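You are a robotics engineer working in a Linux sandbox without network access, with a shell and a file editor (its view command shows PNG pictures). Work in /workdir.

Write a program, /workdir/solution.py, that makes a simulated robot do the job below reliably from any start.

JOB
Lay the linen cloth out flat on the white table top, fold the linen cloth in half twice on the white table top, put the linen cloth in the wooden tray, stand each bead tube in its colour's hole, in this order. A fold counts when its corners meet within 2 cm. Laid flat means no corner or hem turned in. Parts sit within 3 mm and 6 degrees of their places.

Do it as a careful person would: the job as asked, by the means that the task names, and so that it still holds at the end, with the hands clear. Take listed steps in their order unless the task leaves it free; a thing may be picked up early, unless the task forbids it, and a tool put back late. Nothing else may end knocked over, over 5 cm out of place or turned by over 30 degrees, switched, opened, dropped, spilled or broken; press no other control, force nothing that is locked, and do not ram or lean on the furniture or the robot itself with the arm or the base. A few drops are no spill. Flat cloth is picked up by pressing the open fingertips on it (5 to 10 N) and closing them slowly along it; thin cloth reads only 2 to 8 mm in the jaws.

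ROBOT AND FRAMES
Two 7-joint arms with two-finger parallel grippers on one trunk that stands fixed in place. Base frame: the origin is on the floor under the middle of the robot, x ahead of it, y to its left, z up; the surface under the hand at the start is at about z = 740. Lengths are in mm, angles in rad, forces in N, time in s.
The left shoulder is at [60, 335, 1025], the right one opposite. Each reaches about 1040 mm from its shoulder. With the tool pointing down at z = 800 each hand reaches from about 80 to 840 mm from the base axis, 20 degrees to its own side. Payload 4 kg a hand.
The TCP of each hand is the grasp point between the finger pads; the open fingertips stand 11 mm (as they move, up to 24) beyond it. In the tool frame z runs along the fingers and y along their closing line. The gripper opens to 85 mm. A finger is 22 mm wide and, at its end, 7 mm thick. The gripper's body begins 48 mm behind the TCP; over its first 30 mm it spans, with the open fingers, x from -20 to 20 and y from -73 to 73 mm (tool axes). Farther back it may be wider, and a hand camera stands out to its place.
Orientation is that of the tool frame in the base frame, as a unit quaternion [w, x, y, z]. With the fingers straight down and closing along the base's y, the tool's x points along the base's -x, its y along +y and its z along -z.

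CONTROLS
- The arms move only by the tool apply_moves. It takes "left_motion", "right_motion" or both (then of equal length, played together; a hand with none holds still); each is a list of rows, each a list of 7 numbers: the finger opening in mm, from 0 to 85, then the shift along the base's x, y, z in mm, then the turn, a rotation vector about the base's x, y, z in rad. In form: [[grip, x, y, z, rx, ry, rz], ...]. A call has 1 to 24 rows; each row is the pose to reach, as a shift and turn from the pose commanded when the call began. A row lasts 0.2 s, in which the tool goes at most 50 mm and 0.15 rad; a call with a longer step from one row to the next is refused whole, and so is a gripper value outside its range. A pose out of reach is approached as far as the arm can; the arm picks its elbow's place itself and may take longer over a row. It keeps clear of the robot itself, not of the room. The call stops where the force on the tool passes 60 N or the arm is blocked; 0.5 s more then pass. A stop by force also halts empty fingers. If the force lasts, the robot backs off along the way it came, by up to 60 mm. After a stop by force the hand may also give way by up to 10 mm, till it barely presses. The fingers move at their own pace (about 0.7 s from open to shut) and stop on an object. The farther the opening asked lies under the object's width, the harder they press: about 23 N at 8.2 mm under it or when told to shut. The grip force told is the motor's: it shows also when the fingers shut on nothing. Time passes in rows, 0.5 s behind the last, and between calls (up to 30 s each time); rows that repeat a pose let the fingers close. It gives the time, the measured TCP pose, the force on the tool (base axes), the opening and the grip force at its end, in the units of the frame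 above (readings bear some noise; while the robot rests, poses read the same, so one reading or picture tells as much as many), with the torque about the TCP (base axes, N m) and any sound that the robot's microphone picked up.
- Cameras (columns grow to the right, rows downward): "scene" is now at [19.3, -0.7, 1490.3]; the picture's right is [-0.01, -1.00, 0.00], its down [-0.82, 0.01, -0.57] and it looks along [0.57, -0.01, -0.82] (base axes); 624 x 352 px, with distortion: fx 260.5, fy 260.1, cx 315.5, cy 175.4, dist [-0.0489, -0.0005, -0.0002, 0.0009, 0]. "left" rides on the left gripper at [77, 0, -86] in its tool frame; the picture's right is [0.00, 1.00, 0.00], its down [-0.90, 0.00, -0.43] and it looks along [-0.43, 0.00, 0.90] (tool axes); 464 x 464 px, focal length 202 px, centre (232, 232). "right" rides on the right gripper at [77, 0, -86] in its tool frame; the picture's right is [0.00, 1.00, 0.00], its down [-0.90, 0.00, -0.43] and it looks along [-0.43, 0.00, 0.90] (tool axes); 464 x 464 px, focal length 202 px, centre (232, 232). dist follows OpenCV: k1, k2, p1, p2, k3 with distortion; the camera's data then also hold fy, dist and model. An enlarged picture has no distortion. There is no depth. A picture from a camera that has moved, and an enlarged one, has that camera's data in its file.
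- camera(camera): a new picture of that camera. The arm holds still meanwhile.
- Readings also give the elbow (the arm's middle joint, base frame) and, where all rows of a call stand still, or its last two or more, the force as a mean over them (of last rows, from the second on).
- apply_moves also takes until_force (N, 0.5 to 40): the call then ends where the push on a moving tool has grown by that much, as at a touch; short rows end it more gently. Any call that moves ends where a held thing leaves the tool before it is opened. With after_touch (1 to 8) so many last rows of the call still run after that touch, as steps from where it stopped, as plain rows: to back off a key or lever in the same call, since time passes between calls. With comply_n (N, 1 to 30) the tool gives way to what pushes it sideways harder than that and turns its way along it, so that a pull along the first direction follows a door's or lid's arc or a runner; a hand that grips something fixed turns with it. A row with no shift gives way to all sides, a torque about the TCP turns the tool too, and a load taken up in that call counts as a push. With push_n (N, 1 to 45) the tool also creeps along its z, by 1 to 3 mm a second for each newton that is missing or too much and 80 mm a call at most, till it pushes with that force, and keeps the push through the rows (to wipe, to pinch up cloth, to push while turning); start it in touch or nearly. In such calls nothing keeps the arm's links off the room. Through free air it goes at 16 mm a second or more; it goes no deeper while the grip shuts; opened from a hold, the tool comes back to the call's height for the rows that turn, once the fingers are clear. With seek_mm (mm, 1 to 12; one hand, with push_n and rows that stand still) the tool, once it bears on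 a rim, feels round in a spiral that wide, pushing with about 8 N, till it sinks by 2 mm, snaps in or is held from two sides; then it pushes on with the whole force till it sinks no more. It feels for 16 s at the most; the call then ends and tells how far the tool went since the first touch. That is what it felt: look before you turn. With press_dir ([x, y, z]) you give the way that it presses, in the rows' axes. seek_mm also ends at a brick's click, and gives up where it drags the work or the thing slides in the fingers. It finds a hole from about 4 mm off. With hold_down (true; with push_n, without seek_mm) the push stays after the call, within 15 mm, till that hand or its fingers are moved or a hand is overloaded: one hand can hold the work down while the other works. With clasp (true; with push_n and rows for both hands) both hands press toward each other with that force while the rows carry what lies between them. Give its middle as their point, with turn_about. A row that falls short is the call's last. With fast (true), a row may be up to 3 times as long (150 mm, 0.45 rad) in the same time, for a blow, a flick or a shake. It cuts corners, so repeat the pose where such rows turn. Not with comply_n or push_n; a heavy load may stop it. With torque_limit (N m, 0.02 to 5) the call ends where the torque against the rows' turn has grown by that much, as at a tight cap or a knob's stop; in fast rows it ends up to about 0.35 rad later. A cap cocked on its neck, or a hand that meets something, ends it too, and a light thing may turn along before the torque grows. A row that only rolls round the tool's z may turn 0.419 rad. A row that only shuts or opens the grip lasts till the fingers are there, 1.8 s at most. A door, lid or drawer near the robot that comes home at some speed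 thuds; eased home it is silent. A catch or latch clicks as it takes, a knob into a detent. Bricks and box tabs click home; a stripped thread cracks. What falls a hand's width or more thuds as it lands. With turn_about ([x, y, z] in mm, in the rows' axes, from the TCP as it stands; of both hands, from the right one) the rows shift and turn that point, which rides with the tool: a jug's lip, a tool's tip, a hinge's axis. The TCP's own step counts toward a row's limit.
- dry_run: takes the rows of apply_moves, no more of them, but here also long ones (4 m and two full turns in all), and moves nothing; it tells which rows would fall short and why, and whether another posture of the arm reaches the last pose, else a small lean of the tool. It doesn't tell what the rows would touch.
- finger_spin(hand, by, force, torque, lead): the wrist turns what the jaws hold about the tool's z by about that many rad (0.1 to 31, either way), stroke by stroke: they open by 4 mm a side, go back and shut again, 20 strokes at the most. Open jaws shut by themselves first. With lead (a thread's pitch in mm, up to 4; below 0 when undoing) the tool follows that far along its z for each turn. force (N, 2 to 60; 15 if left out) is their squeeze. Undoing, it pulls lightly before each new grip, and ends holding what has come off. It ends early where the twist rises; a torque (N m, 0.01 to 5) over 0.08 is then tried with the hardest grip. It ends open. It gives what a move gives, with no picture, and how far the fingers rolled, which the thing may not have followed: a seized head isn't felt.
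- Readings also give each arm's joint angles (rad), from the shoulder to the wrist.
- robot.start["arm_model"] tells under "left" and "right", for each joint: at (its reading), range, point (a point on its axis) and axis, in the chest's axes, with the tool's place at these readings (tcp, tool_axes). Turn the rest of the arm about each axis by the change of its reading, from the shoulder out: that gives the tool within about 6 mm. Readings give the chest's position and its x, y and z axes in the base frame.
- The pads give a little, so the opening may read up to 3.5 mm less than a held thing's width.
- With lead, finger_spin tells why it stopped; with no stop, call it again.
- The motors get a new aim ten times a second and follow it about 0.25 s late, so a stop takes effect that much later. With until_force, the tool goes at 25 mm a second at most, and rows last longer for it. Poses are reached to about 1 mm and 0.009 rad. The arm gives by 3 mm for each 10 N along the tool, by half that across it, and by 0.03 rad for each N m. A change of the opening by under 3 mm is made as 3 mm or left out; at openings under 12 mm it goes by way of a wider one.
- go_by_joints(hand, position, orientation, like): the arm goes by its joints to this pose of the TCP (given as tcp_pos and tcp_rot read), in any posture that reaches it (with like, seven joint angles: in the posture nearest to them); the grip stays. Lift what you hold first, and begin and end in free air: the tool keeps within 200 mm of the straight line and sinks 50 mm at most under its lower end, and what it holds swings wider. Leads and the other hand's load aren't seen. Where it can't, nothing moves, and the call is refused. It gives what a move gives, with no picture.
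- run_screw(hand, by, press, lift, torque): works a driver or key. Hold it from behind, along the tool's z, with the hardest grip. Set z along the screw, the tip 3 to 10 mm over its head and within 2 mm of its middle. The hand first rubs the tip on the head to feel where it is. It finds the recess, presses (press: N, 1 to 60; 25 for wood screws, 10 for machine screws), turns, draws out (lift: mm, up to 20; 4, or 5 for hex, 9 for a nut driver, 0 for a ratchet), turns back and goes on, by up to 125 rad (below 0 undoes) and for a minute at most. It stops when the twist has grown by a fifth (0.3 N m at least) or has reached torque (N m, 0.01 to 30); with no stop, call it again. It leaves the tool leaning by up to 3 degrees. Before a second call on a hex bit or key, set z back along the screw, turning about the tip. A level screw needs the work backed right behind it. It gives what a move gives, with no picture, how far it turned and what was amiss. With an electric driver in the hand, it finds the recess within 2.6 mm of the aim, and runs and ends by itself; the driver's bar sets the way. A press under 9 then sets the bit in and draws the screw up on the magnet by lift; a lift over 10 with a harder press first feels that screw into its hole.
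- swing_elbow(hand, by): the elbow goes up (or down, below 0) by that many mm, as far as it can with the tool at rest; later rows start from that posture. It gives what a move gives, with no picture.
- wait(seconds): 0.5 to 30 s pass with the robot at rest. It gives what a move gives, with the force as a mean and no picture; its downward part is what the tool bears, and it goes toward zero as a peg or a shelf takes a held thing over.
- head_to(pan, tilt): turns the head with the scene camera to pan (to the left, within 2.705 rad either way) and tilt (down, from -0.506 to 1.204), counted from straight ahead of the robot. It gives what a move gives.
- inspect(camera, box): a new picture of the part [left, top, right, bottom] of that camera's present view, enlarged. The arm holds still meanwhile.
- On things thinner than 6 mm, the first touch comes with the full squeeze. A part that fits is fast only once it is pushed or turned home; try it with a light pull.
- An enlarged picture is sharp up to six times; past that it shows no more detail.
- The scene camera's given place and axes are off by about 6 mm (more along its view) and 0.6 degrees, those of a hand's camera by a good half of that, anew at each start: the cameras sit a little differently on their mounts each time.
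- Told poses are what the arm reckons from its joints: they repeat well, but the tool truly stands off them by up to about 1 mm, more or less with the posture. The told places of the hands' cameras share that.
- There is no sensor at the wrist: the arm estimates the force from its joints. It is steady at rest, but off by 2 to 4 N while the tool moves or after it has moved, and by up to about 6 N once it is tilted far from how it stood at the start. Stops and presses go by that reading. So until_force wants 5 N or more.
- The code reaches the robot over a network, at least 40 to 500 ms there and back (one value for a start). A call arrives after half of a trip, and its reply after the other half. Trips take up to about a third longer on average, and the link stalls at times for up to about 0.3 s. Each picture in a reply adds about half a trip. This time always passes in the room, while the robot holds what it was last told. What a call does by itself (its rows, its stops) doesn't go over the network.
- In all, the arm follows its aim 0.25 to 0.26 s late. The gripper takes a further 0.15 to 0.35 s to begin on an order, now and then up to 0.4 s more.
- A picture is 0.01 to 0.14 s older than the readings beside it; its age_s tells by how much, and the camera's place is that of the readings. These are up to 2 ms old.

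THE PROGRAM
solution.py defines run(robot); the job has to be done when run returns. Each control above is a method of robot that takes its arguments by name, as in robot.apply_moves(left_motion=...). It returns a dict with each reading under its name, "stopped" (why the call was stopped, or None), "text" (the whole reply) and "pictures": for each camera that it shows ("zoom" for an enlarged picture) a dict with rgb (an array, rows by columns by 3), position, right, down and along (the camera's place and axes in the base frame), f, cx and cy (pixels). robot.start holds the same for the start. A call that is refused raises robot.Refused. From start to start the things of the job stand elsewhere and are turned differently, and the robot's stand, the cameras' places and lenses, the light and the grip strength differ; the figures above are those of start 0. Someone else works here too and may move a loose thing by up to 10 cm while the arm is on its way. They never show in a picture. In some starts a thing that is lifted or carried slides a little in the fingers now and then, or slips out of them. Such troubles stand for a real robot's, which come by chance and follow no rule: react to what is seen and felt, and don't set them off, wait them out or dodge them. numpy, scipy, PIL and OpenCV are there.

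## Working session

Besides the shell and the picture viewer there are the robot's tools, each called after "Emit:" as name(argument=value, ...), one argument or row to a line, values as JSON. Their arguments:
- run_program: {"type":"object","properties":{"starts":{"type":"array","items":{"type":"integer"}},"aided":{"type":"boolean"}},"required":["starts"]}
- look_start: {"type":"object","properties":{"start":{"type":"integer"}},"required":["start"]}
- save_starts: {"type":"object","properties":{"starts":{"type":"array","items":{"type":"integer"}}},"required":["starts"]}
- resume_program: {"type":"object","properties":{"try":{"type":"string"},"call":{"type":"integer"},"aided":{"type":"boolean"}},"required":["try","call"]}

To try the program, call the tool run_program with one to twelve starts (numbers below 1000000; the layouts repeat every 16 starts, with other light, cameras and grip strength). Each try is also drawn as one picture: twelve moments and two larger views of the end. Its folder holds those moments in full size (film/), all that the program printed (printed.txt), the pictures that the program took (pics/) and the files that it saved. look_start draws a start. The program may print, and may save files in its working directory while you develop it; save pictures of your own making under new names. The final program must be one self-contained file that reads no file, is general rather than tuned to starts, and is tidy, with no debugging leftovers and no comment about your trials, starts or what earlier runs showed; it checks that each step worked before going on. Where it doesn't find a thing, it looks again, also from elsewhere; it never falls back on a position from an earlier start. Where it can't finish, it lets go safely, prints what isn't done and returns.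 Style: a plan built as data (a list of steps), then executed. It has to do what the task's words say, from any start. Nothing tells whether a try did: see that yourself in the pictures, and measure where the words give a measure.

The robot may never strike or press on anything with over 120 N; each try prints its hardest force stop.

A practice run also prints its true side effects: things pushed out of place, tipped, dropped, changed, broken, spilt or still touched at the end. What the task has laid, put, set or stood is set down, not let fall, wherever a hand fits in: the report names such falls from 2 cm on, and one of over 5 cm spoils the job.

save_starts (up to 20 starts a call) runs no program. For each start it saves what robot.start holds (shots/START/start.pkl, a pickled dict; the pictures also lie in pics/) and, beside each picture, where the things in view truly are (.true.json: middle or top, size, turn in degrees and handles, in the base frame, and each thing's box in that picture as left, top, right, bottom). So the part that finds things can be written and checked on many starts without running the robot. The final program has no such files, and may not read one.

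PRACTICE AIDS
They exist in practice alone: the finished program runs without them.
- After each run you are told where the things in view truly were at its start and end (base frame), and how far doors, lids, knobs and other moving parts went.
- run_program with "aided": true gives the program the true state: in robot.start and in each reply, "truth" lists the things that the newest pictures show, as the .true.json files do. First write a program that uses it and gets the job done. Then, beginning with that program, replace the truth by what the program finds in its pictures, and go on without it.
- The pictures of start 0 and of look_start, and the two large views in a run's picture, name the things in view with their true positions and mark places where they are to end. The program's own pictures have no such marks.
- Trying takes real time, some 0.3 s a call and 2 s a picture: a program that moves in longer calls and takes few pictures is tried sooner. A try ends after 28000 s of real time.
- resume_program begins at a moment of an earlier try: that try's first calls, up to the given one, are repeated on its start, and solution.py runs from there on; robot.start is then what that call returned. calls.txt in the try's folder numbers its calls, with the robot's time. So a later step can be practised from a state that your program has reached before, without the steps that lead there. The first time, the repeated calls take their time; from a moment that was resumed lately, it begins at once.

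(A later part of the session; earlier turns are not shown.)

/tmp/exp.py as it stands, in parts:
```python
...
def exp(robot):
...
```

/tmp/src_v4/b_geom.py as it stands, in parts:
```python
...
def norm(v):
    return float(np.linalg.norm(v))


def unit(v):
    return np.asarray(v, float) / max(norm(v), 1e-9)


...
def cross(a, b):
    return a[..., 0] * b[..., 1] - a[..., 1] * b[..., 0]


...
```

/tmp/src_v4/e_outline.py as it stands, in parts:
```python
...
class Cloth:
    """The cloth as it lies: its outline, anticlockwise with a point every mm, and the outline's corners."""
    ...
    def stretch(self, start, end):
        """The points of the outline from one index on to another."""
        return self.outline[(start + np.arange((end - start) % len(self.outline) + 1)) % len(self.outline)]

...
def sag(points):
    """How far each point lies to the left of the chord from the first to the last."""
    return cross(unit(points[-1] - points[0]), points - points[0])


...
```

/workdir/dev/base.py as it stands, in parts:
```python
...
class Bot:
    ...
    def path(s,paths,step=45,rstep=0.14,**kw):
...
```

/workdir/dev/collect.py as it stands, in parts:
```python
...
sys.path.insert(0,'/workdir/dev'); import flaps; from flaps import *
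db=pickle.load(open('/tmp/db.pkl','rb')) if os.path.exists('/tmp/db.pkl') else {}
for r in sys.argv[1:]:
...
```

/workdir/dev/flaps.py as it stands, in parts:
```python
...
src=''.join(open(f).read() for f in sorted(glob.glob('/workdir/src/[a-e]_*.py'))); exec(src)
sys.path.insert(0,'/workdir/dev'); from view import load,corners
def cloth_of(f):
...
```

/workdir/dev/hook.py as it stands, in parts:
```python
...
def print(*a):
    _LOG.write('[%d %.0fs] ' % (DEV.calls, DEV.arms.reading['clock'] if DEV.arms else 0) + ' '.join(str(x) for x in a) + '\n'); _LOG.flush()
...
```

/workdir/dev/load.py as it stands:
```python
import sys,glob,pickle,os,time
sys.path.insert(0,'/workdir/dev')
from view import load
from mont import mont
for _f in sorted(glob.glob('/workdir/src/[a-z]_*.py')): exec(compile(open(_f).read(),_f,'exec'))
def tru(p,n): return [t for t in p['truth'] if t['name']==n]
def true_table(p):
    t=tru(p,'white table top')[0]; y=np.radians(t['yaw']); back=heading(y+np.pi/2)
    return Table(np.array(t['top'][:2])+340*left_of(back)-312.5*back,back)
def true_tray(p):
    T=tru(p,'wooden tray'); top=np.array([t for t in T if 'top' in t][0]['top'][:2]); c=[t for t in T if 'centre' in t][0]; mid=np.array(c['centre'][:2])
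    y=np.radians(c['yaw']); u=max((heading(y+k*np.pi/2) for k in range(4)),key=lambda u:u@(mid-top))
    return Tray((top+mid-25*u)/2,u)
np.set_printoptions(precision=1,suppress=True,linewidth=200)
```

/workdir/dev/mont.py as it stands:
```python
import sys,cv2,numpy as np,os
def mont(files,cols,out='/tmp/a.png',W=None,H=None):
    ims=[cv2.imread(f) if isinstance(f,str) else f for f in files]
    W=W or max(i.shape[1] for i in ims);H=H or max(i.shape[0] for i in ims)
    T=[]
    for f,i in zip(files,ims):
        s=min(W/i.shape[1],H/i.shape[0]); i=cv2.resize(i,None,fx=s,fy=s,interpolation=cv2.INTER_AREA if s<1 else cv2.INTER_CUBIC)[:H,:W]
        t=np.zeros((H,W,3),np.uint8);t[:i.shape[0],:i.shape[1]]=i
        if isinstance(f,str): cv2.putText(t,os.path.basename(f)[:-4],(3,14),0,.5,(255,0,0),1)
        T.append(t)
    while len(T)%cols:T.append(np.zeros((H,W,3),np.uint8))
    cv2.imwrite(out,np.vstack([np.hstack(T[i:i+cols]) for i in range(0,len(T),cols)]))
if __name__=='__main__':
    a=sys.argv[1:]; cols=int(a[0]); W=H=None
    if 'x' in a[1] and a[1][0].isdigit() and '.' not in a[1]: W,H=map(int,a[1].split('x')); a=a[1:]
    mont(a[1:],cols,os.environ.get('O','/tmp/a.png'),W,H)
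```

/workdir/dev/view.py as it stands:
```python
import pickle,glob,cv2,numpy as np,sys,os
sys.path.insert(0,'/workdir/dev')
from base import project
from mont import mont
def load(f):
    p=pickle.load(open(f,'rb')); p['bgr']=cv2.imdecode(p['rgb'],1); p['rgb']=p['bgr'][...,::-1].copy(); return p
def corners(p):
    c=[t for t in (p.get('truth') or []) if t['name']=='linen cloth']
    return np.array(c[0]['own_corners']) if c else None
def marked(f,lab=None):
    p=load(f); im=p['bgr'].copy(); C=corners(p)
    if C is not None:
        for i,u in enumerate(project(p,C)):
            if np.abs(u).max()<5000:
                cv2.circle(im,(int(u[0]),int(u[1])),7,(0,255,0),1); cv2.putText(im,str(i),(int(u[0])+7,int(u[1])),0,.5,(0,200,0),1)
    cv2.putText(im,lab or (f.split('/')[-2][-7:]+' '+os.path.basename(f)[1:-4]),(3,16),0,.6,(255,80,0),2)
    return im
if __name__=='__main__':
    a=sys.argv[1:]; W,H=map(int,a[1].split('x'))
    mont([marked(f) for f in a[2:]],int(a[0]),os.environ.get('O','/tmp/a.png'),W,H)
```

```bash
cd /workdir; cat > /tmp/fit2.py <<'E'
import sys; sys.path.insert(0,'/tmp'); sys.path.insert(0,'/workdir/dev')
import warnings; warnings.simplefilter('ignore')
from flaps import *; import fit as F1; from fit import fit,D,names
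db=pickle.load(open('/tmp/db.pkl','rb'))
cols=['ang6','far','like','snmax','s3']; w=fit(F1.X[:,[names.index(c) for c in cols]],F1.y); print(w.round(2))
rows=[]
for f,l in D.items():
    c=Cloth(db[f]['outline']); z=[np.dot([F[n] for n in cols],w[:-1])+w[-1] for F,_ in l]; lp=[-np.log1p(np.exp(-x)) for x in z]
    for i,a in enumerate(c.corners):
      for j,b in enumerate(c.corners):
        L=norm(b.point-a.point)
        if not 125<L<335: continue
        st=c.stretch(a.index,b.index); s=sag(st); u=unit(b.point-a.point)
        out=cross(st,np.roll(st,-1,0)).sum()/2/c.area
        if out>.5: continue
        ea,eb=l[i][1],l[j][1]; y=ea.min()<8 and eb.min()<8 and (ea.argmin()-eb.argmin())%2==1
        pa,pb=cross(u,a.inward),cross(u,b.inward)
        P=dict(lp=lp[i]+lp[j],lmin=min(lp[i],lp[j]),out=max(out,0)*4,out0=out*4,L=L/100,over=min(max(L-280,0)/15,3),full=np.exp(-((L-268)/12)**2),full2=np.exp(-((L-262)/30)**2),
          crook=np.abs(s).max()/50,cin=s.max()/50,cout=-s.min()/50,run=abs(len(st)-275)/100,runl=abs(np.log(len(st)/275)),run2=np.exp(-((len(st)-275)/20)**2),inw=pa+pb,inmin=min(pa,pb),inal=a.inward@u-b.inward@u,
          off=cross(u,c.middle-a.point)/50,area=c.area/276**2,short=max(min(np.sqrt(c.area)*1.05,265)-L,0)/20,straight=np.exp(-((L-270)/10)**2-(np.abs(s).max()/15)**2),
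          ends=min(np.abs(sag(st[:45])).max()+np.abs(sag(st[-45:])).max(),20)/10,
          old=0)
        rows.append((f,P,y,min(ea.min(),99),min(eb.min(),99)))
N=list(rows[0][1]); X=np.array([[r[1][n] for n in N] for r in rows]); y=np.array([r[2] for r in rows])*1.; fs=np.array([r[0] for r in rows]); g=np.array([int(f.split('start')[1].split('/')[0])%4 for f in fs]); ar=X[:,N.index('area')]
groups=[np.flatnonzero(fs==f) for f in sorted(set(fs))]
def cv(cols):
    p=np.zeros(len(y))
    for k in range(4):
        w=fit(X[g!=k][:,cols],y[g!=k]); p[g==k]=1/(1+np.exp(-(X[g==k][:,cols]@w[:-1]+w[-1])))
    return p
ll=lambda p:-(y*np.log(p+1e-9)+(1-y)*np.log(1-p+1e-9))
def rep(tag,p):
    o=[]
    for lo,hi in ((0,.33),(.33,.6),(.6,.8),(.8,2)):
        G=[G for G in groups if lo<=ar[G[0]]<hi]; o.append('%d/%d/%d'%(sum(y[G[p[G].argmax()]] for G in G),sum(y[G].max() for G in G),len(G)))
    print(tag,'%.4f'%ll(p).mean(),o)
sel=[]; print(len(y),y.sum())
for _ in range(9):
    b=min((c for c in range(len(N)) if c not in sel),key=lambda c:ll(cv(sel+[c])).mean()); sel.append(b); rep(N[b],cv(sel))
    if len(sel) in (4,5,6): print(dict(zip([N[c] for c in sel]+['1'],fit(X[:,sel],y).round(2).tolist())))
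p=cv(sel[:6]); top=np.array([G[p[G].argmax()] for G in groups])
for lo,hi in ((0,.1),(.1,.2),(.2,.35),(.35,.5),(.5,.7),(.7,.9),(.9,1)):
    m=top[(p[top]>=lo)&(p[top]<hi)]; print(lo,hi,len(m),y[m].sum(),[round(ar[k],1).item() for k in m][:25])
E
python3 /tmp/fit2.py 2>&1| sed 's/np.float64//g'
```

```text
[-0.78  2.25  1.9  -0.91 -0.56  1.65]
4490 824.0
lp 0.2497 ['15/43/70', '32/56/89', '38/50/56', '166/174/175']
run2 0.2187 ['13/43/70', '38/56/89', '35/50/56', '163/174/175']
over 0.2060 ['13/43/70', '42/56/89', '37/50/56', '163/174/175']
straight 0.2011 ['15/43/70', '41/56/89', '39/50/56', '164/174/175']
{'lp': 1.23, 'run2': 1.15, 'over': -2.93, 'straight': 2.19, '1': 0.28}
full 0.1975 ['14/43/70', '43/56/89', '41/50/56', '161/174/175']
{'lp': 1.23, 'run2': 1.56, 'over': -2.91, 'straight': 3.31, 'full': -1.29, '1': 0.36}
area 0.1968 ['14/43/70', '43/56/89', '41/50/56', '161/174/175']
{'lp': 1.2, 'run2': 1.56, 'over': -2.87, 'straight': 3.21, 'full': -1.44, 'area': 0.75, '1': -0.12}
L 0.1960 ['15/43/70', '42/56/89', '40/50/56', '163/174/175']
short 0.1937 ['18/43/70', '40/56/89', '41/50/56', '163/174/175']
ends 0.1932 ['15/43/70', '43/56/89', '40/50/56', '163/174/175']
0 0.1 27 3.0 [0.2, 0.3, 0.4, 0.6, 0.6, 0.4, 0.4, 0.2, 0.5, 0.2, 0.3, 0.3, 0.3, 0.6, 0.6, 0.4, 0.4, 0.2, 0.3, 0.3, 0.3, 0.2, 0.5, 0.3, 0.5]
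0.1 0.2 9 2.0 [0.5, 0.3, 0.3, 0.4, 0.3, 0.3, 0.3, 0.2, 0.3]
0.2 0.35 51 16.0 [0.5, 0.3, 0.2, 0.4, 0.3, 0.4, 0.4, 0.3, 0.3, 0.2, 0.6, 0.3, 0.3, 0.4, 0.4, 0.4, 0.3, 0.3, 0.2, 0.3, 0.8, 0.3, 0.4, 0.2, 0.3]
0.35 0.5 32 15.0 [0.5, 0.7, 0.7, 0.3, 0.2, 0.4, 0.3, 0.3, 0.5, 0.8, 0.7, 0.2, 0.3, 0.6, 0.4, 0.6, 0.3, 0.2, 0.2, 0.5, 0.5, 0.7, 0.3, 0.3, 0.6]
0.5 0.7 50 25.0 [0.2, 0.3, 0.4, 0.3, 0.3, 0.7, 0.4, 0.4, 0.7, 0.9, 0.9, 0.2, 0.3, 0.6, 0.8, 0.3, 0.8, 0.6, 0.8, 0.8, 0.8, 0.3, 0.4, 0.5, 0.2]
0.7 0.9 71 56.0 [0.3, 0.8, 0.6, 0.9, 0.8, 0.4, 0.3, 0.3, 0.8, 0.7, 0.9, 0.9, 0.8, 0.8, 0.9, 0.7, 0.6, 0.7, 0.9, 0.7, 0.9, 0.9, 0.9, 0.8, 0.8]
0.9 1 150 142.0 [0.8, 0.9, 0.9, 0.9, 0.8, 0.9, 1.0, 0.7, 0.7, 0.8, 0.8, 0.9, 0.9, 0.9, 0.6, 0.9, 0.9, 0.8, 0.9, 0.9, 0.7, 1.0, 0.8, 0.8, 0.8]
```

```bash
cd /workdir; cat > /tmp/t5.py <<'E'
import re,glob,numpy as np
R=[]
for f in glob.glob('/workdir/runs/04[234]_start*/log.txt'):
    act=None
    for l in open(f):
        if 'ACT' in l: act=re.findall(r'([lr]) c(\d)@(\d+)',l)
        elif 'STEP' in l: act=None
        elif 'pinched' in l and act:
            g=dict((h[0],float(x)) for h,x in re.findall(r"'(left|right)', ([\d.]+)",l))
            R+=[(int(e),g[h]) for h,c,e in act if h in g]; act=None
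R=np.array(R); B=[0,1,1.4,1.7,2,2.3,2.6,3,4,6,99]; print(B)
for lo,hi in ((0,6),(6,13),(13,25),(25,45),(45,70),(70,300)):
    print(lo,hi,np.histogram(R[(R[:,0]>=lo)&(R[:,0]<hi),1],B)[0])
E
python3 /tmp/t5.py; python3 dev/flaps.py 043; python3 dev/flaps.py 042
```

```text
[0, 1, 1.4, 1.7, 2, 2.3, 2.6, 3, 4, 6, 99]
0 6 [ 6  1 22 56 98 62 12  7  4  7]
6 13 [ 2  0  1 11  9  4  3  3  2  1]
13 25 [0 0 0 2 9 8 3 4 0 0]
25 45 [ 0  0  0  1  8  5 11  3  2  1]
45 70 [ 0  0  0  1  2 16 10  2  1  2]
70 300 [0 0 0 1 1 3 7 1 0 2]
0 0.34[. 41 . .] A32 0.48[27 85 . .] A03 0.88[. . . .] s 0.95[. . . .]
2 0.27[7 57 . .] K3 0.40[81 . 112 .] A31 0.52[. . 126 .] T01 0.85[. . 11 42] T01 0.85[. . . .] s 0.92[. . . .] s 0.92[. . . .] T12 0.91[8 . . .] s 0.95[. . . .]
3 0.23[. 49 . 11] K2 0.34[. 97 9 27] A12 ! 0.34[. 96 8 24] A20 0.43[. . . 26] T10 !
4 0.23[. 41 . 15] K2 0.23[21 98 9 .] T20 0.39[7 . 24 33] A13 0.57[. . 20 63] A10 0.88[9 . . .] s 0.96[. . . .]
5 0.26[. 57 . .] T02 0.41[. 102 7 .] A03 0.91[. . . .] s 0.95[. . . .]
6 0.23[8 48 . .] T30 ! 0.23[7 48 . .] K2 0.32[72 . . 133] A20 0.55[. . . 96] T10 0.87[. . . .] s 0.90[. . . .] s 0.95[. . . .]
7 0.30[. 46 . .] A02 0.37[. . . .] T01 0.87[. . . .] s 0.96[. . . .]
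8 0.26[. 50 . .] A32 0.47[. 56 . 72] T30 0.58[. . . 80] A21 0.81[. . . 15] A10 0.95[. . . .]
9 0.24[. 60 . .] A32 ! 0.34[. 81 24 40] A20 0.46[7 . 19 84] T10 0.68[9 . 22 39] A12 0.88[. . 20 25] A01 0.86[. . 37 .] s 0.86[. . 37 .] A12 0.76[. 22 . 13] s
10 0.29[14 47 . .] T02 0.41[9 89 10 .] A32 0.83[. . 35 .] T01 0.93[. . . .] T01 0.93[. . . .] s 0.96[. . . .] s 0.96[. . . .]
11 0.23[. 34 . 49] K2 0.35[. 102 . .] A23 0.67[66 . . .] A30 0.62[. 30 . .] T21 0.47[. 33 101 .] K3 0.58[100 . 83 .] S 0.58[100 . 111 .] T10 0.54[47 . 37 76] A13 0.58[. . 84 35] K0 0.36[. 90 7 67] S
12 0.28[. 60 . .] T02 0.36[. 40 . 52] A32 0.60[64 . . 52] A21 0.94[. . . .] s 0.96[. . . .]
0 0.34[. 54 . .] A03 ! 0.27[11 58 . .] T30 0.66[19 13 . .] A21 0.82[. . . .] T30 0.84[. . . .] A10 ! 0.84[. . . .] A21 0.84[. . . .] T30 0.91[. . . .] T23 ! 0.91[. . . .]
2 0.27[7 52 . .] A32 0.61[12 . 38 .] T01 0.71[8 36 . .] A32 0.88[. . . .] T01 0.87[. 11 . .] A32 ! 0.87[. 12 . .] T01 0.80[. 7 . .] A03 0.75[. . 25 .] T12 0.79[. . . .]
3 0.23[7 49 . 11] K2 0.35[. . . 37] A12 0.76[. . . .] T03 0.81[. . 7 9] A12 0.75[. 172 9 .] T03 0.84[. . 9 .] T03 0.62[. . 21 13] T03 0.75[. . . 45] A01 ! 0.26[. 30 . 7]
4 0.23[. 41 . 15] K2 0.27[19 . 10 25] A23 0.49[. 74 . 26] T03 0.89[. 11 11 .] T03 ! 0.82[. . 12 .] A12 0.84[. . 10 .] T03 0.82[. 18 12 .] A12 0.82[. . 8 .] T03 0.84[. . 7 .] T03 ! 0.80[. 18 8 .]
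5 0.26[. 58 . .] T02 0.35[. 86 . .] A32 0.74[. 17 20 .] T30 0.80[. 18 11 .] T30 0.79[. 19 8 .] A10 0.74[. 7 . .] T23 0.80[. 7 10 10] T30 ! 0.76[. 7 16 .] T23 0.81[. 9 12 .]
6 0.23[7 48 . .] T30 0.38[16 . . .] A21 0.83[. . . .] T30 ! 0.83[. . . .] T30 0.89[. . . .] T23 0.84[. . . .] A10 0.93[. . . .] A03 0.83[. 18 . .] T12 0.82[. . . .]
7 0.30[. 46 . .] A02 0.34[. . . .] T01 0.86[. . . .] A32 0.81[. . . .] T01 0.80[14 9 . .] A32 0.87[. . . .] T01 0.90[. . . .] A32 0.85[. . . .] T01 ! 0.31[. 84 . 97]
8 0.26[32 50 . .] A32 ! 0.42[37 46 . .] A21 0.70[. 21 52 .] T30 0.81[11 10 . .] A21 0.93[. 7 . .] T30 0.86[. . . .] A21 0.89[. . . .] T23 0.89[. . . .]
9 0.24[. 60 . 33] A32 0.41[. 24 . .] T31 0.52[7 . . .] A21 0.79[. . . .] T23 0.80[. . . .] A10 0.90[. . . .] T23 0.82[. . . .] A10 0.88[. 7 . .]
10 0.29[14 45 . .] T02 0.41[. 54 19 .] A32 0.74[. . 38 .] T01 0.89[. . . 26] T01 ! 0.87[. 7 . 26] T01 0.91[. . . 27] T01 0.87[. . . 26] A21 0.78[14 . . .] T30 0.79[. 49 . .] A32 0.88[. 11 . .]
11 0.23[. 34 . 49] K2 0.38[. 71 . .] T03 0.74[. 14 . .] A12 0.92[. . . .] A23 ! 0.39[98 . 104 .] A31 0.43[24 53 . .] K2 0.42[37 92 . 94] S 0.23[45 . 8 12] A03 0.53[47 48 . 43]
12 0.28[. 60 . .] T02 0.34[. 68 . 53] A32 0.69[. . . 57] T01 ! 0.63[. . . 57] A32 0.72[. . 45 51] T01 ! 0.67[. . 46 54] A32 0.57[. . 25 52] T01 0.89[. . 9 .] A32 ! 0.85[. . 21 .] T01 0.87[. . 16 .]
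```

```bash
cd /workdir; grep -h -E "dry|TROUBLE|STOPPED|Could not|While" runs/044_start*/log.txt runs/043_start*/log.txt | sed -E 's/^\[[0-9]+ [0-9]+s\] //' | cut -c1-250 | sed -E 's/[0-9]+(\.[0-9]+)?/N/g' | sort | uniq -c | sort -rn | head -30; cat dev/plan_test.py | head -40; cat dev/kin.py | head -60
```

```text
     16 Could not fold the cloth in half again: the left hand fell short of its aim.
      5 Could not fold the cloth in half again: the ridge did not run across the cloth's middle.
      4 TROUBLE the pinch came up empty
      4 Could not fold the cloth in half: the ridge did not run along the cloth's middle.
      3 dry left hand would fall short: row N (row N: the arm would meet the other arm; short by N mm and N rad; another posture of the arm reaches the last pose)
      3 TROUBLE what was held has left the fingers
      3 TROUBLE the corner is not where it was
      2 While letting go: the left hand fell short of its aim.
      2 STOPPED stopped in row N (right hand): the held thing left the tool; the commanded pose is now the measured one
      2 STOPPED stopped in row N (left hand): the held thing left the tool; the commanded pose is now the measured one
      1 dry right hand would fall short: row N (row N: the arm would meet the other arm; short by N mm and N rad; another posture of the arm reaches the last pose)
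      1 dry left hand would fall short: row N, N (row N: the arm would meet the other arm; short by N mm and N rad; another posture of the arm reaches the last pose)
      1 While letting go: go_by_joints was refused: it found no way there; nothing moved.
      1 TROUBLE the left hand fell short of its aim
      1 TROUBLE a move was stopped: stopped in row N (left hand): the arm was blocked (forearm on the other arm); the commanded pose is now the measured one
      1 TROUBLE a move was stopped: stopped in row N (left hand): the arm was blocked (arm near the other arm); the commanded pose is now the measured one
      1 STOPPED stopped in row N (left hand): the arm was blocked (forearm on the other arm); the commanded pose is now the measured one
      1 STOPPED stopped in row N (left hand): the arm was blocked (arm near the other arm); the commanded pose is now the measured one
      1 Could not lay the cloth flat: the cloth was not found.
      1 Could not fold the cloth in half again: the right hand fell short of its aim.
      1 Could not fold the cloth in half again: the fold is not trim.
import sys; sys.path.insert(0,'/workdir/dev')
from load import *
import load as L, json
L.dists=lambda:''
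class R:
    class Refused(Exception): pass
def bench_for(s):
    st=pickle.load(open(f'/workdir/shots/{s}/start.pkl','rb')); r=R(); r.start=st
    T=json.load(open(f'/workdir/shots/{s}/pics/000_scene.true.json')); p={'truth':T['things']}
    b=Bench(r); b.table=true_table(p); b.tray=true_tray(p)
    b.tubes={c:np.array(t['centre'][:2]) for c,t in zip(HUES,tru(p,'bead tube'))}
    return b
def rect(b,t,s,w,d,a=0):
    return np.array([b.table.point(t,s)+turned(i*w/2*b.table.right+j*d/2*b.table.back,a) for i,j in((-1,-1),(1,-1),(1,1),(-1,1))])
def cloth_of(C):
    pts=np.vstack([np.linspace(C[k],C[(k+1)%4],int(norm(C[k]-C[(k+1)%4])),endpoint=False) for k in range(4)]); return Cloth(pts)
if __name__=='__main__':
  for s in range(16):
    b=bench_for(s); t0=time.time()
    for c,t in list(b.tubes.items()):
        if b.table.place(t)[0]<b.lane()+188: del b.tubes[c]; b.tubes[c]=free_spot(b,t); print(' moved',b.table.place(t),b.table.place(b.tubes[c]))
    c=cloth_of(rect(b,b.lane(),175,277,277)); P=first_ridge(b,c)
    out=[s,'free',b.free_width(),'lane',b.lane(),c.flaw(),c.is_open(),P and ['%.2f tw%.2f'%(norm(p.lean),p.twist) for p in P]]
    C=rect(b,b.lane(),130,277,138); P=second_ridge(b,C); b.to_fold=b.table.back
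    if P is None:
        got=[]; L.wipe=lambda b,*st,**k: got.append(st)
        turn_doubled(b,C); out+=[[('%.2f'%norm(p.lean),'%.1f'%p.twist) for p in got[0][0]+got[0][-1]]]
    else: out+=[[round(norm(p.lean),2) for p in P]]
    pose,f,way=choose_carry(b,rect(b,180,130,138,138)); st=tray_stations(b.tray,pose,f,way)
    out+=['carry',pose.hand,'%.2f'%norm(pose.lean),'tw %.1f %.1f'%(pose.twist,st[-1].twist),'reach',round(max(x.reach for x in st)),round(way@b.tray.to_rack),'%.1fs'%(time.time()-t0)]
    print(*out)
  b=bench_for(4); C=rect(b,120,175,250,260,.2); print(b.table.place(C),b.table.place(square_for(b,C)))
def rodr(a,t):
    K=np.array([[0,-a[2],a[1]],[a[2],0,-a[0]],[-a[1],a[0],0]])
    return np.eye(3)+np.sin(t)*K+(1-np.cos(t))*K@K
class Kin:
    def __init__(s,start,h):
        m=start['arm_model'][h]; s.at=np.array(m['at']); s.P=np.array(m['point']); s.A=np.array([unit(a) for a in m['axis']])
        s.tcp=np.array(m['tcp']); s.R=np.array(m['tool_axes']).T; s.rng=np.array(m['range']); s.o=np.array(start['chest position'])
    def fk(s,q):
        R=np.eye(3);t=s.o.copy();P=[];A=[]
        for i in range(7):
            P.append(R@s.P[i]+t);A.append(R@s.A[i])
            Ri=rodr(s.A[i],q[i]-s.at[i]); t=t+R@(s.P[i]-Ri@s.P[i]); R=R@Ri
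        return R@s.tcp+t,R@s.R,np.array(P),np.array(A)
    def ik(s,p,R,q0,it=60):
        q=np.array(q0,float)
        for _ in range(it):
            x,Rx,P,A=s.fk(q); e=np.r_[(p-x)/300,Rot.from_matrix(R@Rx.T).as_rotvec()]
            if np.linalg.norm(e)<1e-3: break
            J=np.vstack([np.cross(A,x-P).T/300,A.T])
            d=J.T@np.linalg.solve(J@J.T+1e-3*np.eye(6),e); d*=min(1,.4/np.abs(d).max())
            q=np.clip(q+d,s.rng[:,0],s.rng[:,1])
        return q,np.linalg.norm(e)
```

```bash
cd /workdir; for s in 20 21 22 24 26 28 29 30; do grep -H -B2 -E "TROUBLE|STOPPED|Could not|While|dry" runs/044_start$s/log.txt | sed -E 's/runs.044_//; s/.log.txt//' | cut -c1-260 | grep -v "^--"; done | head -90
```

```text
start20-[119 304s]   ACT away l c3@53 a90 l0.63 lean0.1 r c2@98 a85 l0.70 lean0.7 L144
start20-[125 321s] pinched [('left', 3.5), ('right', 3.2)]
start20:[126 326s] STOPPED stopped in row 18 (right hand): the held thing left the tool; the commanded pose is now the measured one
start20:[126 326s] TROUBLE what was held has left the fingers
start20-[209 538s] STATE area 0.93 open 0.94 it is not spread out [[21, 334, 8], [259, 304, 2], [316, 84, 5], [44, 75, 2]]
start20-[210 538s]   ACT toward l c3@2 a92 l0.94 lean0.0 r c2@0 a89 l1.00 lean0.0 L271
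start20:[215 550s] STOPPED stopped in row 9 (left hand): the arm was blocked (forearm on the other arm); the commanded pose is now the measured one
start20:[215 550s] TROUBLE a move was stopped: stopped in row 9 (left hand): the arm was blocked (forearm on the other arm); the commanded pose is now the measured one
start21-[112 267s] pinched [('left', 9.0), ('right', 2.9)]
start21-[115 269s]   tent [9.0, 2.9] seen [[99.0, 82.5], [84.0, 86.0]] true [-83.4 -84.   83.6 101.2] [-129.4  139.3  152.3 -117.9]
start21:[118 276s] Could not fold the cloth in half: the ridge did not run along the cloth's middle.
start21-[157 371s] STATE area 0.73 open 0.74  [[88, 12, 1], [272, 11, 6], [256, 272, 11], [46, 267, 1]]
start21-[158 371s]   ACT away l c2@0 a80 l0.70 lean0.1 r c1@0 a81 l0.49 lean0.3 L260
start21:[162 381s] STOPPED stopped in row 1 (left hand): the arm was blocked (arm near the other arm); the commanded pose is now the measured one
start21-[162 381s] SHORT ['left hand out of reach, approached as far as the arm can: row 1 (row 1: the arm would meet the other arm; short by 13.0 mm and 0.0 rad)', 'right hand out of reach, approached as far as the arm can: row 1 (row 1: the arm would meet th
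start21:[162 381s] TROUBLE a move was stopped: stopped in row 1 (left hand): the arm was blocked (arm near the other arm); the commanded pose is now the measured one
start21-[211 504s] span 192 [1.9, 1.9]
start21-[219 525s] STATE area 0.83 open 0.83 it is not spread out [[232, 258, 1], [107, 214, 1], [30, 17, 6], [284, 13, 17]]
start21:[220 525s] dry left hand would fall short: row 4, 5 (row 4: the arm would meet the other arm; short by 9.0 mm and 0.017 rad; another posture of the arm reaches the last pose)
start22-[109 251s] STATE area 0.85 open 0.86 it is not spread out [[304, 323, 7], [261, 58, 1], [84, 61, 1], [37, 319, 1]]
start22-[110 251s]   ACT away l c2@25 a88 l1.00 lean0.0 r c3@2 a96 l0.77 lean0.7 L259
start22:[116 265s] STOPPED stopped in row 2 (right hand): the held thing left the tool; the commanded pose is now the measured one
start22:[116 265s] TROUBLE what was held has left the fingers
start22-[189 439s]   frame [281.5 134.6 277.3 138. ] fill 1.00 skew -1.9 {'21': 9, '30': 8}
start22-[190 445s] SHORT ['right hand out of reach, approached as far as the arm can: row 15 (row 15: the arm would meet the other arm; short by 39.0 mm and 0.017 rad)']
start22:[190 445s] Could not fold the cloth in half again: the left hand fell short of its aim.
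start22-[195 456s]   frame [281.7 134.9 277.  137.7] fill 1.00 skew -1.8 {'21': 9, '30': 8}
start22-[196 462s] SHORT ['right hand out of reach, approached as far as the arm can: row 16 (row 16: the arm would meet the other arm; short by 41.0 mm and 0.017 rad)']
start22:[196 462s] Could not fold the cloth in half again: the left hand fell short of its aim.
start22-[201 475s]   frame [281.3 134.6 277.7 138.1] fill 1.00 skew -1.9 {'21': 9, '30': 8}
start22-[202 481s] SHORT ['right hand out of reach, approached as far as the arm can: row 15 (row 15: the arm would meet the other arm; short by 39.0 mm and 0.017 rad)']
start22:[202 481s] Could not fold the cloth in half again: the left hand fell short of its aim.
start22-[207 492s]   frame [281.2 134.6 277.2 137.8] fill 1.00 skew -1.9 {'21': 9, '30': 8}
start22-[208 496s] SHORT ['right hand out of reach, approached as far as the arm can: row 15 (row 15: the arm would meet the other arm; short by 39.0 mm and 0.017 rad)']
start22:[208 496s] Could not fold the cloth in half again: the left hand fell short of its aim.
start22-[213 506s]   frame [281.5 134.6 277.  137.9] fill 1.00 skew -2.0 {'21': 9, '30': 8}
start22-[214 511s] SHORT ['right hand out of reach, approached as far as the arm can: row 15 (row 15: the arm would meet the other arm; short by 39.0 mm and 0.017 rad)']
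start22:[214 511s] Could not fold the cloth in half again: the left hand fell short of its aim.
start22-[219 522s]   frame [281.8 134.7 277.2 138. ] fill 1.00 skew -1.8 {'21': 9, '30': 8}
start22-[220 527s] SHORT ['right hand out of reach, approached as far as the arm can: row 15 (row 15: the arm would meet the other arm; short by 39.0 mm and 0.017 rad)']
start22:[220 527s] Could not fold the cloth in half again: the left hand fell short of its aim.
start22-[225 539s]   frame [281.3 134.6 276.5 137.8] fill 1.00 skew -1.7 {'21': 9, '30': 8}
start22-[226 544s] SHORT ['right hand out of reach, approached as far as the arm can: row 15 (row 15: the arm would meet the other arm; short by 39.0 mm and 0.017 rad)']
start22:[226 544s] Could not fold the cloth in half again: the left hand fell short of its aim.
start22-[231 556s]   frame [281.5 134.9 277.  137.9] fill 1.00 skew -1.9 {'21': 9, '30': 8}
start22-[232 561s] SHORT ['right hand out of reach, approached as far as the arm can: row 15 (row 15: the arm would meet the other arm; short by 39.0 mm and 0.017 rad)']
start22:[232 561s] Could not fold the cloth in half again: the left hand fell short of its aim.
start24-[218 496s]   frame [272.1 119.8 278.6 140. ] fill 1.00 skew 0.9 {'21': 5, '30': 5}
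start24-[219 507s] SHORT ['right hand out of reach, approached as far as the arm can: row 15 (row 15: the arm would meet the other arm; short by 12.0 mm and 0.0 rad)']
start24:[219 507s] Could not fold the cloth in half again: the left hand fell short of its aim.
start24-[224 518s]   frame [272.7 119.3 277.8 140. ] fill 1.00 skew 0.8 {'21': 5, '30': 5}
start24-[225 523s] SHORT ['right hand out of reach, approached as far as the arm can: row 15 (row 15: the arm would meet the other arm; short by 36.0 mm and 0.017 rad)']
start24:[225 523s] Could not fold the cloth in half again: the left hand fell short of its aim.
start24-[230 534s]   frame [272.3 119.6 277.7 139.8] fill 1.00 skew 1.4 {'21': 5, '30': 5}
start24-[231 538s] SHORT ['right hand out of reach, approached as far as the arm can: row 15 (row 15: the arm would meet the other arm; short by 33.0 mm and 0.017 rad)']
start24:[231 538s] Could not fold the cloth in half again: the left hand fell short of its aim.
start24-[236 549s]   frame [272.6 119.1 277.4 140.1] fill 1.00 skew 1.0 {'21': 5, '30': 5}
start24-[237 554s] SHORT ['right hand out of reach, approached as far as the arm can: row 15 (row 15: the arm would meet the other arm; short by 33.0 mm and 0.017 rad)']
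start24:[237 554s] Could not fold the cloth in half again: the left hand fell short of its aim.
start24-[242 564s]   frame [272.6 119.4 277.8 139.9] fill 1.00 skew 1.1 {'21': 5, '30': 5}
start24-[243 568s] SHORT ['right hand out of reach, approached as far as the arm can: row 15 (row 15: the arm would meet the other arm; short by 33.0 mm and 0.017 rad)']
start24:[243 568s] Could not fold the cloth in half again: the left hand fell short of its aim.
start24-[248 580s]   frame [272.9 119.6 277.7 140. ] fill 1.00 skew 1.1 {'21': 5, '30': 5}
start24-[249 584s] SHORT ['right hand out of reach, approached as far as the arm can: row 15 (row 15: the arm would meet the other arm; short by 35.0 mm and 0.017 rad)']
start24:[249 584s] Could not fold the cloth in half again: the left hand fell short of its aim.
start24-[254 594s]   frame [272.4 119.5 277.7 139.9] fill 1.00 skew 1.3 {'21': 5, '30': 5}
start24-[255 599s] SHORT ['right hand out of reach, approached as far as the arm can: row 15 (row 15: the arm would meet the other arm; short by 32.0 mm and 0.017 rad)']
start24:[255 599s] Could not fold the cloth in half again: the left hand fell short of its aim.
start24-[260 609s]   frame [272.7 119.6 277.8 140. ] fill 1.00 skew 1.3 {'21': 5, '30': 5}
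start24-[261 613s] SHORT ['right hand out of reach, approached as far as the arm can: row 15 (row 15: the arm would meet the other arm; short by 32.0 mm and 0.017 rad)']
start24:[261 613s] Could not fold the cloth in half again: the left hand fell short of its aim.
start26-[46 99s]   ACT away l c3@2 a92 l0.92 lean0.0 r c2@48 a62 l0.02 lean0.0 L258
start26-[52 110s] pinched [('left', 0.0), ('right', 2.3)]
start26:[52 110s] TROUBLE the pinch came up empty
start26-[76 162s]   ACT kite l c3@2 a80 l0.84 lean0.0 L0
start26-[81 174s] pinched [('left', 0.7)]
start26:[81 174s] TROUBLE the pinch came up empty
start28-[154 337s] pinched [('left', 1.3), ('right', 2.3)]
start28-[155 338s] SHORT ['right hand out of reach, approached as far as the arm can: row 2 (row 2: the arm would meet the other arm; short by 29.0 mm and 0.0 rad)']
start28:[155 338s] TROUBLE the left hand fell short of its aim
start28-[156 339s] SHORT ['right hand out of reach, approached as far as the arm can: row 2 (row 2: the arm would meet the other arm; short by 15.0 mm and 0.0 rad)']
start28:[156 339s] While letting go: the left hand fell short of its aim.
start28-[157 340s] SHORT ['right hand out of reach, approached as far as the arm can: row 1 (row 1: the arm would meet the other arm; short by 16.0 mm and 0.0 rad)']
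start28:[157 340s] While letting go: the left hand fell short of its aim.
start28:[158 341s] STOPPED stopped in row 6 (left hand): the held thing left the tool; the commanded pose is now the measured one
start28:[163 360s] Could not lay the cloth flat: the cloth was not found.
start29-[59 130s] STATE area 0.39 open 0.41  [[8, -8, 26], [141, 29, 4], [277, 49, 3], [120, 222, 1]]
start29-[60 130s]   ACT away l c3@2 a93 l0.90 lean0.1 r c2@2 a41 l0.00 lean0.5 L231
start29:[63 137s] TROUBLE the corner is not where it was
start30-[76 202s]   ACT away l c1@8 a99 l0.65 lean0.0 r c0@1 a90 l0.89 lean0.0 L262
```

```bash
cd /workdir; for r in 043 044 045 046 047 048 049 050 051 052; do grep -H -E "tent|frame|in tray|Could not fold the cloth in half:|ridge did|turn |RESULT" runs/${r}_start*/log.txt | sed -E 's/runs.//; s/.log.txt//; s/Could not fold the cloth in half//' | cut -c1-200 | awk '{k=$0; gsub(/\[[0-9]+ [0-9]+s\]/,"",k); print k}' | awk -F: '{ if ($0 ~ /frame/ && last==$1) next; last=($0 ~ /frame/)?$1:""; print}'; done | head -90
```

```text
044_start16:   tent [3.1, 2.9] seen [[81.0, 78.0], [83.5, 79.0]] true [ 89.6  82.3 -76.8 -86.4] [ 136.1 -119.9 -137.4  131.3]
044_start16:   frame [287.4 147.9 282.8 111.5] fill 0.99 skew 2.8 {'21': 32, '30': 54}
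044_start16:   turn 0.65 [175.2 121. ] [200. 140.]
044_start16:   frame [284.5 149.3 290.6 107.9] fill 1.00 skew 1.0 {'21': 32, '30': 53}
044_start16:   tent [3.6, 9.6] seen [[102.0, 87.0]] true [ 122.1  -78.1 -105.7   86.3] [12.4 65.7 52.4 67.6]
044_start16:   frame [233.8 160.4 214.7 111.8] fill 0.97 skew -0.2 {'21': 39, '30': 63}
044_start16:   tent [2.3, 2.9] seen [[87.0, 79.0], [86.0, 88.5]] true [ 88.8  90.  -77.5 -88. ] [ 139.1 -129.6 -139.   133.1]
044_start16: : the ridge did not run along the cloth's middle.
044_start17:   tent [2.0, 2.3] seen [[104.5, 98.0], [86.0, 90.5]] true [-88.4  86.5 111.2 -90.6] [ 136.3  139.4 -126.2 -137.8]
044_start17: : the ridge did not run along the cloth's middle.
044_start17:   tent [2.3, 2.3] seen [[95.0, 92.0], [83.0, 93.0]] true [-85.3  90.7  99.5 -85.5] [ 134.2  128.7 -136.3 -139.8]
044_start17: : the ridge did not run along the cloth's middle.
044_start19:   tent [2.4, 2.8] seen [[80.0, 84.5], [80.0, 83.5]] true [-83.8 -81.6  88.3  81.2] [-140.5  125.5  132.  -136.2]
044_start19:   frame [280.5 122.3 276.6 142.3] fill 1.00 skew 0.5 {'21': 14, '30': 6}
044_start19:   tent [3.2, 9.2] seen [[96.5, 96.0]] true [-98.7  87.3  98.3 -96.7] [60.7 64.2 61.3 58.7]
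044_start19:  again: the ridge did not run across the cloth's middle.
044_start19:   frame [258.9 126.  244.7 139.8] fill 1.00 skew 1.7 {'21': 16, '30': 4}
044_start19:   tent [3.2, 2.8] seen [[88.0, 95.0]] true [-86.6  87.6  98.6 -86.5] [70.5 66.5 63.8 68.5]
044_start19:   frame [139.  143.7 135.3 138.5] fill 1.00 skew 2.9 {'10': 12, '20': 12, '21': 22, '30': 2, '31': 14, '32': 9}
044_start19:   in tray -2.793997905348334 0.994468289275594 [ 0.  14.6] {'10': 5, '20': 11, '21': 12, '30': 13, '31': 14, '32': 3} 772.0
044_start21:   tent [9.0, 2.9] seen [[99.0, 82.5], [84.0, 86.0]] true [-83.4 -84.   83.6 101.2] [-129.4  139.3  152.3 -117.9]
044_start21: : the ridge did not run along the cloth's middle.
044_start22:   tent [2.4, 2.7] seen [[83.0, 88.0], [82.0, 81.0]] true [ 82.8  81.6 -79.4 -86.5] [-139.5  130.7  133.  -133.9]
044_start22:   frame [281.5 134.6 277.3 138. ] fill 1.00 skew -1.9 {'21': 9, '30': 8}
044_start24:   tent [1.9, 2.4] seen [[84.0, 83.5], [87.0, 81.5]] true [-84.1 -85.1  81.9  88.1] [-133.2  135.9  135.1 -127.1]
044_start24:   frame [272.1 119.8 278.6 140. ] fill 1.00 skew 0.9 {'21': 5, '30': 5}
044_start26:   tent [2.6, 2.6] seen [[87.0, 82.0], [82.0, 87.0]] true [ 87.6  82.8 -85.2 -85.6] [ 136.9 -129.9 -132.7  132.6]
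044_start26:   frame [273.6 120.1 277.8 124.1] fill 1.01 skew 1.0 {'21': 8, '30': 11}
044_start29:   tent [2.8, 2.8] seen [[85.0, 87.0], [86.0, 86.0]] true [-88.5 -85.7  86.9  88.5] [-131.2  134.8  140.2 -128.4]
044_start29:   frame [278.4 125.5 277.4 122.2] fill 1.00 skew 1.1 {'21': 10, '30': 8}
044_start29:   turn 0.65 [174.4 107.3] [220. 150.]
044_start29:   frame [280.  124.6 279.2 122. ] fill 1.00 skew 1.6 {'21': 9, '30': 8}
044_start29:   tent [3.2, 2.8] seen [[97.0, 90.0]] true [-91.9  80.7  91.9 -92.9] [62.9 65.1 57.6 63. ]
044_start29:   frame [131.5 146.1 127.6 149.8] fill 1.00 skew 5.9 {'10': 24, '20': 22, '21': 21, '30': 10, '31': 25, '32': 15}
044_start29:   in tray -5.909971795220457 1.0052082343507627 [-11.1 -12.5] {'10': 29, '20': 43, '21': 18, '30': 43, '31': 19, '32': 3} 769.0
044_start30:   tent [2.5, 3.1] seen [[89.0, 84.0], [86.0, 84.0]] true [ 81.5  87.8 -86.3 -87.6] [ 131.1 -136.  -141.   129.1]
044_start30:   frame [279.7 117.8 270.1 141.3] fill 1.00 skew 1.0 {'21': 4, '30': 9}
044_start30:   tent [2.5, 3.7] seen [[87.5, 96.5]] true [ 97.3 -87.5 -88.5  90.4] [59.6 70.1 69.2 63.7]
044_start30:  again: the ridge did not run across the cloth's middle.
044_start30:   frame [270.1 117.8 251.8 140.4] fill 1.01 skew -3.6 {'21': 3, '30': 6}
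044_start30:   tent [2.8, 3.1] seen [[83.0, 97.0]] true [ 97.8 -83.6 -83.6  87.6] [58.1 71.6 71.6 66.9]
044_start30:  again: the ridge did not run across the cloth's middle.
044_start30:   frame [266.8 124.5 271.6 138.9] fill 1.00 skew 1.7 {'21': 2, '30': 14}
044_start30:   tent [8.7, 9.9] seen [[88.0, 99.0]] true [ 98.4 -86.3 -87.3  86.9] [65.3 71.4 72.3 72.6]
044_start30:  again: the ridge did not run across the cloth's middle.
044_start30:   frame [271.5 122.9 272.2 140.3] fill 1.00 skew 2.2 {'21': 2, '30': 11}
044_start30:   tent [2.8, 11.2] seen [[86.0, 95.0]] true [ 94.3 -85.6 -86.7  84.6] [61.1 67.1 68.  67. ]
044_start30:  again: the ridge did not run across the cloth's middle.
044_start30:   frame [256.5 122.6 269.1 140.7] fill 1.00 skew 0.7 {'21': 2, '30': 10}
045_start19:   tent [2.0, 2.0] seen [[96.0, 102.0], [98.0, 98.5]] true [-99.9 -98.7 101.3  97. ] [-139.5  127.5  133.3 -134.8]
045_start19:   frame [278.8 135.7 277.2 136.4] fill 1.00 skew -0.7 {'21': 14, '30': 5}
046_start19:   tent [2.4, 2.0] seen [[81.5, 100.0], [94.0, 84.0]] true [-98.  -92.7  87.3  82.1] [-131.4  135.7  133.2 -134.9]
046_start19:   frame [276.5 132.4 277.1 138.6] fill 1.00 skew -5.0 {'21': 15, '30': 16}
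048_start19:   frame [279.2 136.1 277.4 136.1] fill 1.00 skew -0.5 {'21': 14, '30': 5}
048_start19:   tent [3.2, 1.5] seen [[112.0, 110.0]] true [-107.   104.1  112.1 -112.9] [65.8 60.5 60.6 59.7]
048_start19:   frame [165.3 150.6 131.1 161.5] fill 0.97 skew -18.6 {'10': 6, '20': 63, '21': 59, '30': 65, '31': 61, '32': 6}
049_start19:   frame [279.2 135.8 277.1 136.3] fill 1.00 skew -0.5 {'21': 14, '30': 5}
049_start19:   tent [3.2, 2.0] seen [[109.0, 101.0]] true [-104.    90.   101.  -110.9] [69.9 73.  72.2 62.8]
049_start19:   frame [194.7 131.2 129.8 202.4] fill 0.96 skew -78.7 {'10': 11, '32': 6}
050_start19:   frame [279.  135.8 277.3 136.3] fill 1.00 skew -0.3 {'21': 14, '30': 5}
050_start19:   tent [2.4, 2.8] seen [[87.0, 85.0]] true [-87.  73.  86. -86.] [69.  68.9 67.  68. ]
050_start19:   frame [147.6 145.2 135.1 138.6] fill 0.99 skew 2.6 {'10': 10, '20': 15, '21': 17, '30': 13, '31': 16, '32': 3}
052_start19:   frame [147.5 145.  134.9 138.5] fill 0.99 skew 2.5 {'10': 10, '20': 15, '21': 17, '30': 13, '31': 16, '32': 3}
052_start19:   in tray -4.775241537180861 0.9778260455676999 [ 0.1 21.5] {'10': 15, '20': 13, '21': 3, '30': 15, '31': 2, '32': 4} 769.0
```

```bash
cd /workdir; ls runs/050_start19 | grep -v pkl; for r in 050 051; do ls -d runs/${r}*; cat runs/${r}_start*/log.txt | cut -c1-220; done; tail -8 runs/050_start19/calls.txt | cut -c1-300; ls /tmp/*.py
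```

```text
calls.txt
film
film.png
log.txt
pics
printed.txt
solution.py
runs/050_start19
[1 251s] mount key 0.0
[6 260s] STATE area 0.5 open 0.5  [[5, 44, 2], [276, 46, 12], [286, 48, 3], [10, 44, 1]]
[6 260s]   frame [279.  135.8 277.3 136.3] fill 1.00 skew -0.3 {'21': 14, '30': 5}
[14 291s] pinched [2.4, 2.8]
[16 292s]   tent [2.4, 2.8] seen [[87.0, 85.0]] true [-87.  73.  86. -86.] [69.  68.9 67.  68. ]
[24 316s] STATE area 0.26 open 0.27  [[251, 54, 3], [244, 62, 1], [239, 46, 1], [242, 46, 2]]
[24 316s]   frame [147.6 145.2 135.1 138.6] fill 0.99 skew 2.6 {'10': 10, '20': 15, '21': 17, '30': 13, '31': 16, '32': 3}
runs/051_start19
[1 202s] mount key 0.0
[6 212s] STATE area 0.96 open 0.96 FLAT [[3, 6, 1], [273, 10, 12], [274, 280, 3], [8, 276, 1]]
[10 226s] force [1.0, 3.7, 3.8] [-3.7, -0.5, 12.2]
[12 227s] [[27, -2, 1], [286, 6, 8], [283, 262, 3], [14, 268, 1]]
[20 251s] STATE area 0.89 open 0.9 it is not spread out [[27, -2, 1], [287, 6, 7], [283, 262, 3], [14, 268, 1]]
118 303.3 s apply_moves
119 305.7 s apply_moves
120 310.7 s apply_moves
121 310.9 s inspect
122 316.0 s apply_moves
123 316.2 s inspect
124 321.8 s apply_moves
125 322.0 s inspect
/tmp/an.py
/tmp/common.py
/tmp/exp.py
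/tmp/feat.py
/tmp/fit.py
/tmp/fit2.py
/tmp/lib.py
/tmp/map.py
/tmp/mounts.py
/tmp/t.py
/tmp/t1.py
/tmp/t2.py
/tmp/t3.py
/tmp/t4.py
/tmp/t5.py
```

```bash
cd /workdir; cat dev/load.py; python3 dev/plan_test.py
```

```text
import sys,glob,pickle,os,time
sys.path.insert(0,'/workdir/dev')
from view import load
from mont import mont
for _f in sorted(glob.glob('/workdir/src/[a-z]_*.py')): exec(compile(open(_f).read(),_f,'exec'))
def tru(p,n): return [t for t in p['truth'] if t['name']==n]
def true_table(p):
    t=tru(p,'white table top')[0]; y=np.radians(t['yaw']); back=heading(y+np.pi/2)
    return Table(np.array(t['top'][:2])+340*left_of(back)-312.5*back,back)
def true_tray(p):
    T=tru(p,'wooden tray'); top=np.array([t for t in T if 'top' in t][0]['top'][:2]); c=[t for t in T if 'centre' in t][0]; mid=np.array(c['centre'][:2])
    y=np.radians(c['yaw']); u=max((heading(y+k*np.pi/2) for k in range(4)),key=lambda u:u@(mid-top))
    return Tray((top+mid-25*u)/2,u)
np.set_printoptions(precision=1,suppress=True,linewidth=200)
  turn 0.52 [170. 130.] [200. 140.]
0 free 360.0 lane 170.0 None True ['0.27 tw0.87', '0.09 tw0.15'] [('0.06', '-0.2'), ('0.10', '-0.2'), ('0.00', '0.3'), ('0.06', '0.4')] carry left 0.00 tw 1.0 0.3 reach 700 0 0.3s
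 moved [316.  292.5] [400. 280.]
1 free 318.0 lane 159.0 None True ['0.00 tw-1.55', '0.00 tw0.85'] [0.2, 0.5] carry right 0.00 tw 0.7 1.3 reach 529 0 0.1s
  turn 0.91 [154. 130.] [150. 160.]
2 free 308.0 lane 154.0 None True ['0.30 tw0.76', '0.27 tw0.07'] [('0.10', '-0.4'), ('0.28', '-0.4'), ('0.00', '0.5'), ('0.46', '0.7')] carry left 0.00 tw 0.9 1.4 reach 554 1 0.2s
3 free 292.0 lane 146.0 None True ['0.00 tw-1.48', '0.00 tw0.94'] [0.2, 0.5] carry right 0.05 tw 0.8 0.3 reach 711 0 0.1s
4 free 306.0 lane 153.0 None True ['0.00 tw-1.56', '0.00 tw0.84'] [0.2, 0.5] carry right 0.00 tw 0.7 0.9 reach 701 0 0.1s
  turn 0.65 [161. 130.] [160. 150.]
5 free 322.0 lane 161.0 None True ['0.30 tw0.86', '0.12 tw0.14'] [('0.08', '-0.4'), ('0.12', '-0.4'), ('0.00', '0.2'), ('0.22', '0.4')] carry left 0.45 tw 1.0 -0.0 reach 706 0 0.3s
6 free 360.0 lane 170.0 None True ['0.00 tw-1.53', '0.00 tw0.91'] [0.2, 0.5] carry right 0.20 tw 0.8 -0.3 reach 693 0 0.1s
7 free 298.0 lane 149.0 None True ['0.00 tw-1.57', '0.00 tw0.84'] [0.2, 0.5] carry left 0.00 tw 1.9 1.7 reach 644 1 0.1s
8 free 290.0 lane 145.0 None True ['0.00 tw-1.67', '0.06 tw0.82'] [0.2, 0.5] carry left 0.00 tw -1.4 -1.4 reach 687 0 0.1s
9 free 326.0 lane 163.0 None True ['0.00 tw-1.55', '0.06 tw0.94'] [0.2, 0.5] carry left 0.05 tw -1.3 -0.9 reach 705 1 0.1s
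10 free 300.0 lane 150.0 None True ['0.00 tw-1.57', '0.00 tw0.84'] [0.2, 0.5] carry right 0.15 tw 0.7 0.9 reach 713 -1 0.1s
11 free 350.0 lane 170.0 None True ['0.00 tw-1.42', '0.00 tw0.93'] [0.2, 0.5] carry right 0.15 tw 0.8 0.0 reach 712 0 0.1s
12 free 354.0 lane 170.0 None True ['0.00 tw-1.32', '0.00 tw1.00'] [0.2, 0.5] carry right 0.00 tw 0.9 1.3 reach 503 1 0.1s
 moved [318.1 256.6] [400. 280.]
  turn 0.78 [170. 130.] [190. 160.]
13 free 360.0 lane 170.0 None True ['0.24 tw0.78', '0.21 tw0.07'] [('0.06', '-0.4'), ('0.24', '-0.4'), ('0.00', '0.4'), ('0.30', '0.5')] carry left 0.00 tw -2.2 -1.8 reach 506 0 0.3s
14 free 306.0 lane 153.0 None True ['0.00 tw-1.35', '0.00 tw0.97'] [0.2, 0.5] carry right 0.00 tw 0.9 1.4 reach 662 0 0.1s
15 free 292.0 lane 146.0 None True ['0.00 tw-1.67', '0.06 tw0.83'] [0.2, 0.5] carry left 0.00 tw -1.4 -1.3 reach 687 0 0.1s
[[ 23.3  22.8]
 [268.3  72.4]
 [216.7 327.2]
 [-28.3 277.6]] [[ 21.   30.2]
 [296.6  44.2]
 [282.6 319.8]
 [  7.  305.8]]
```

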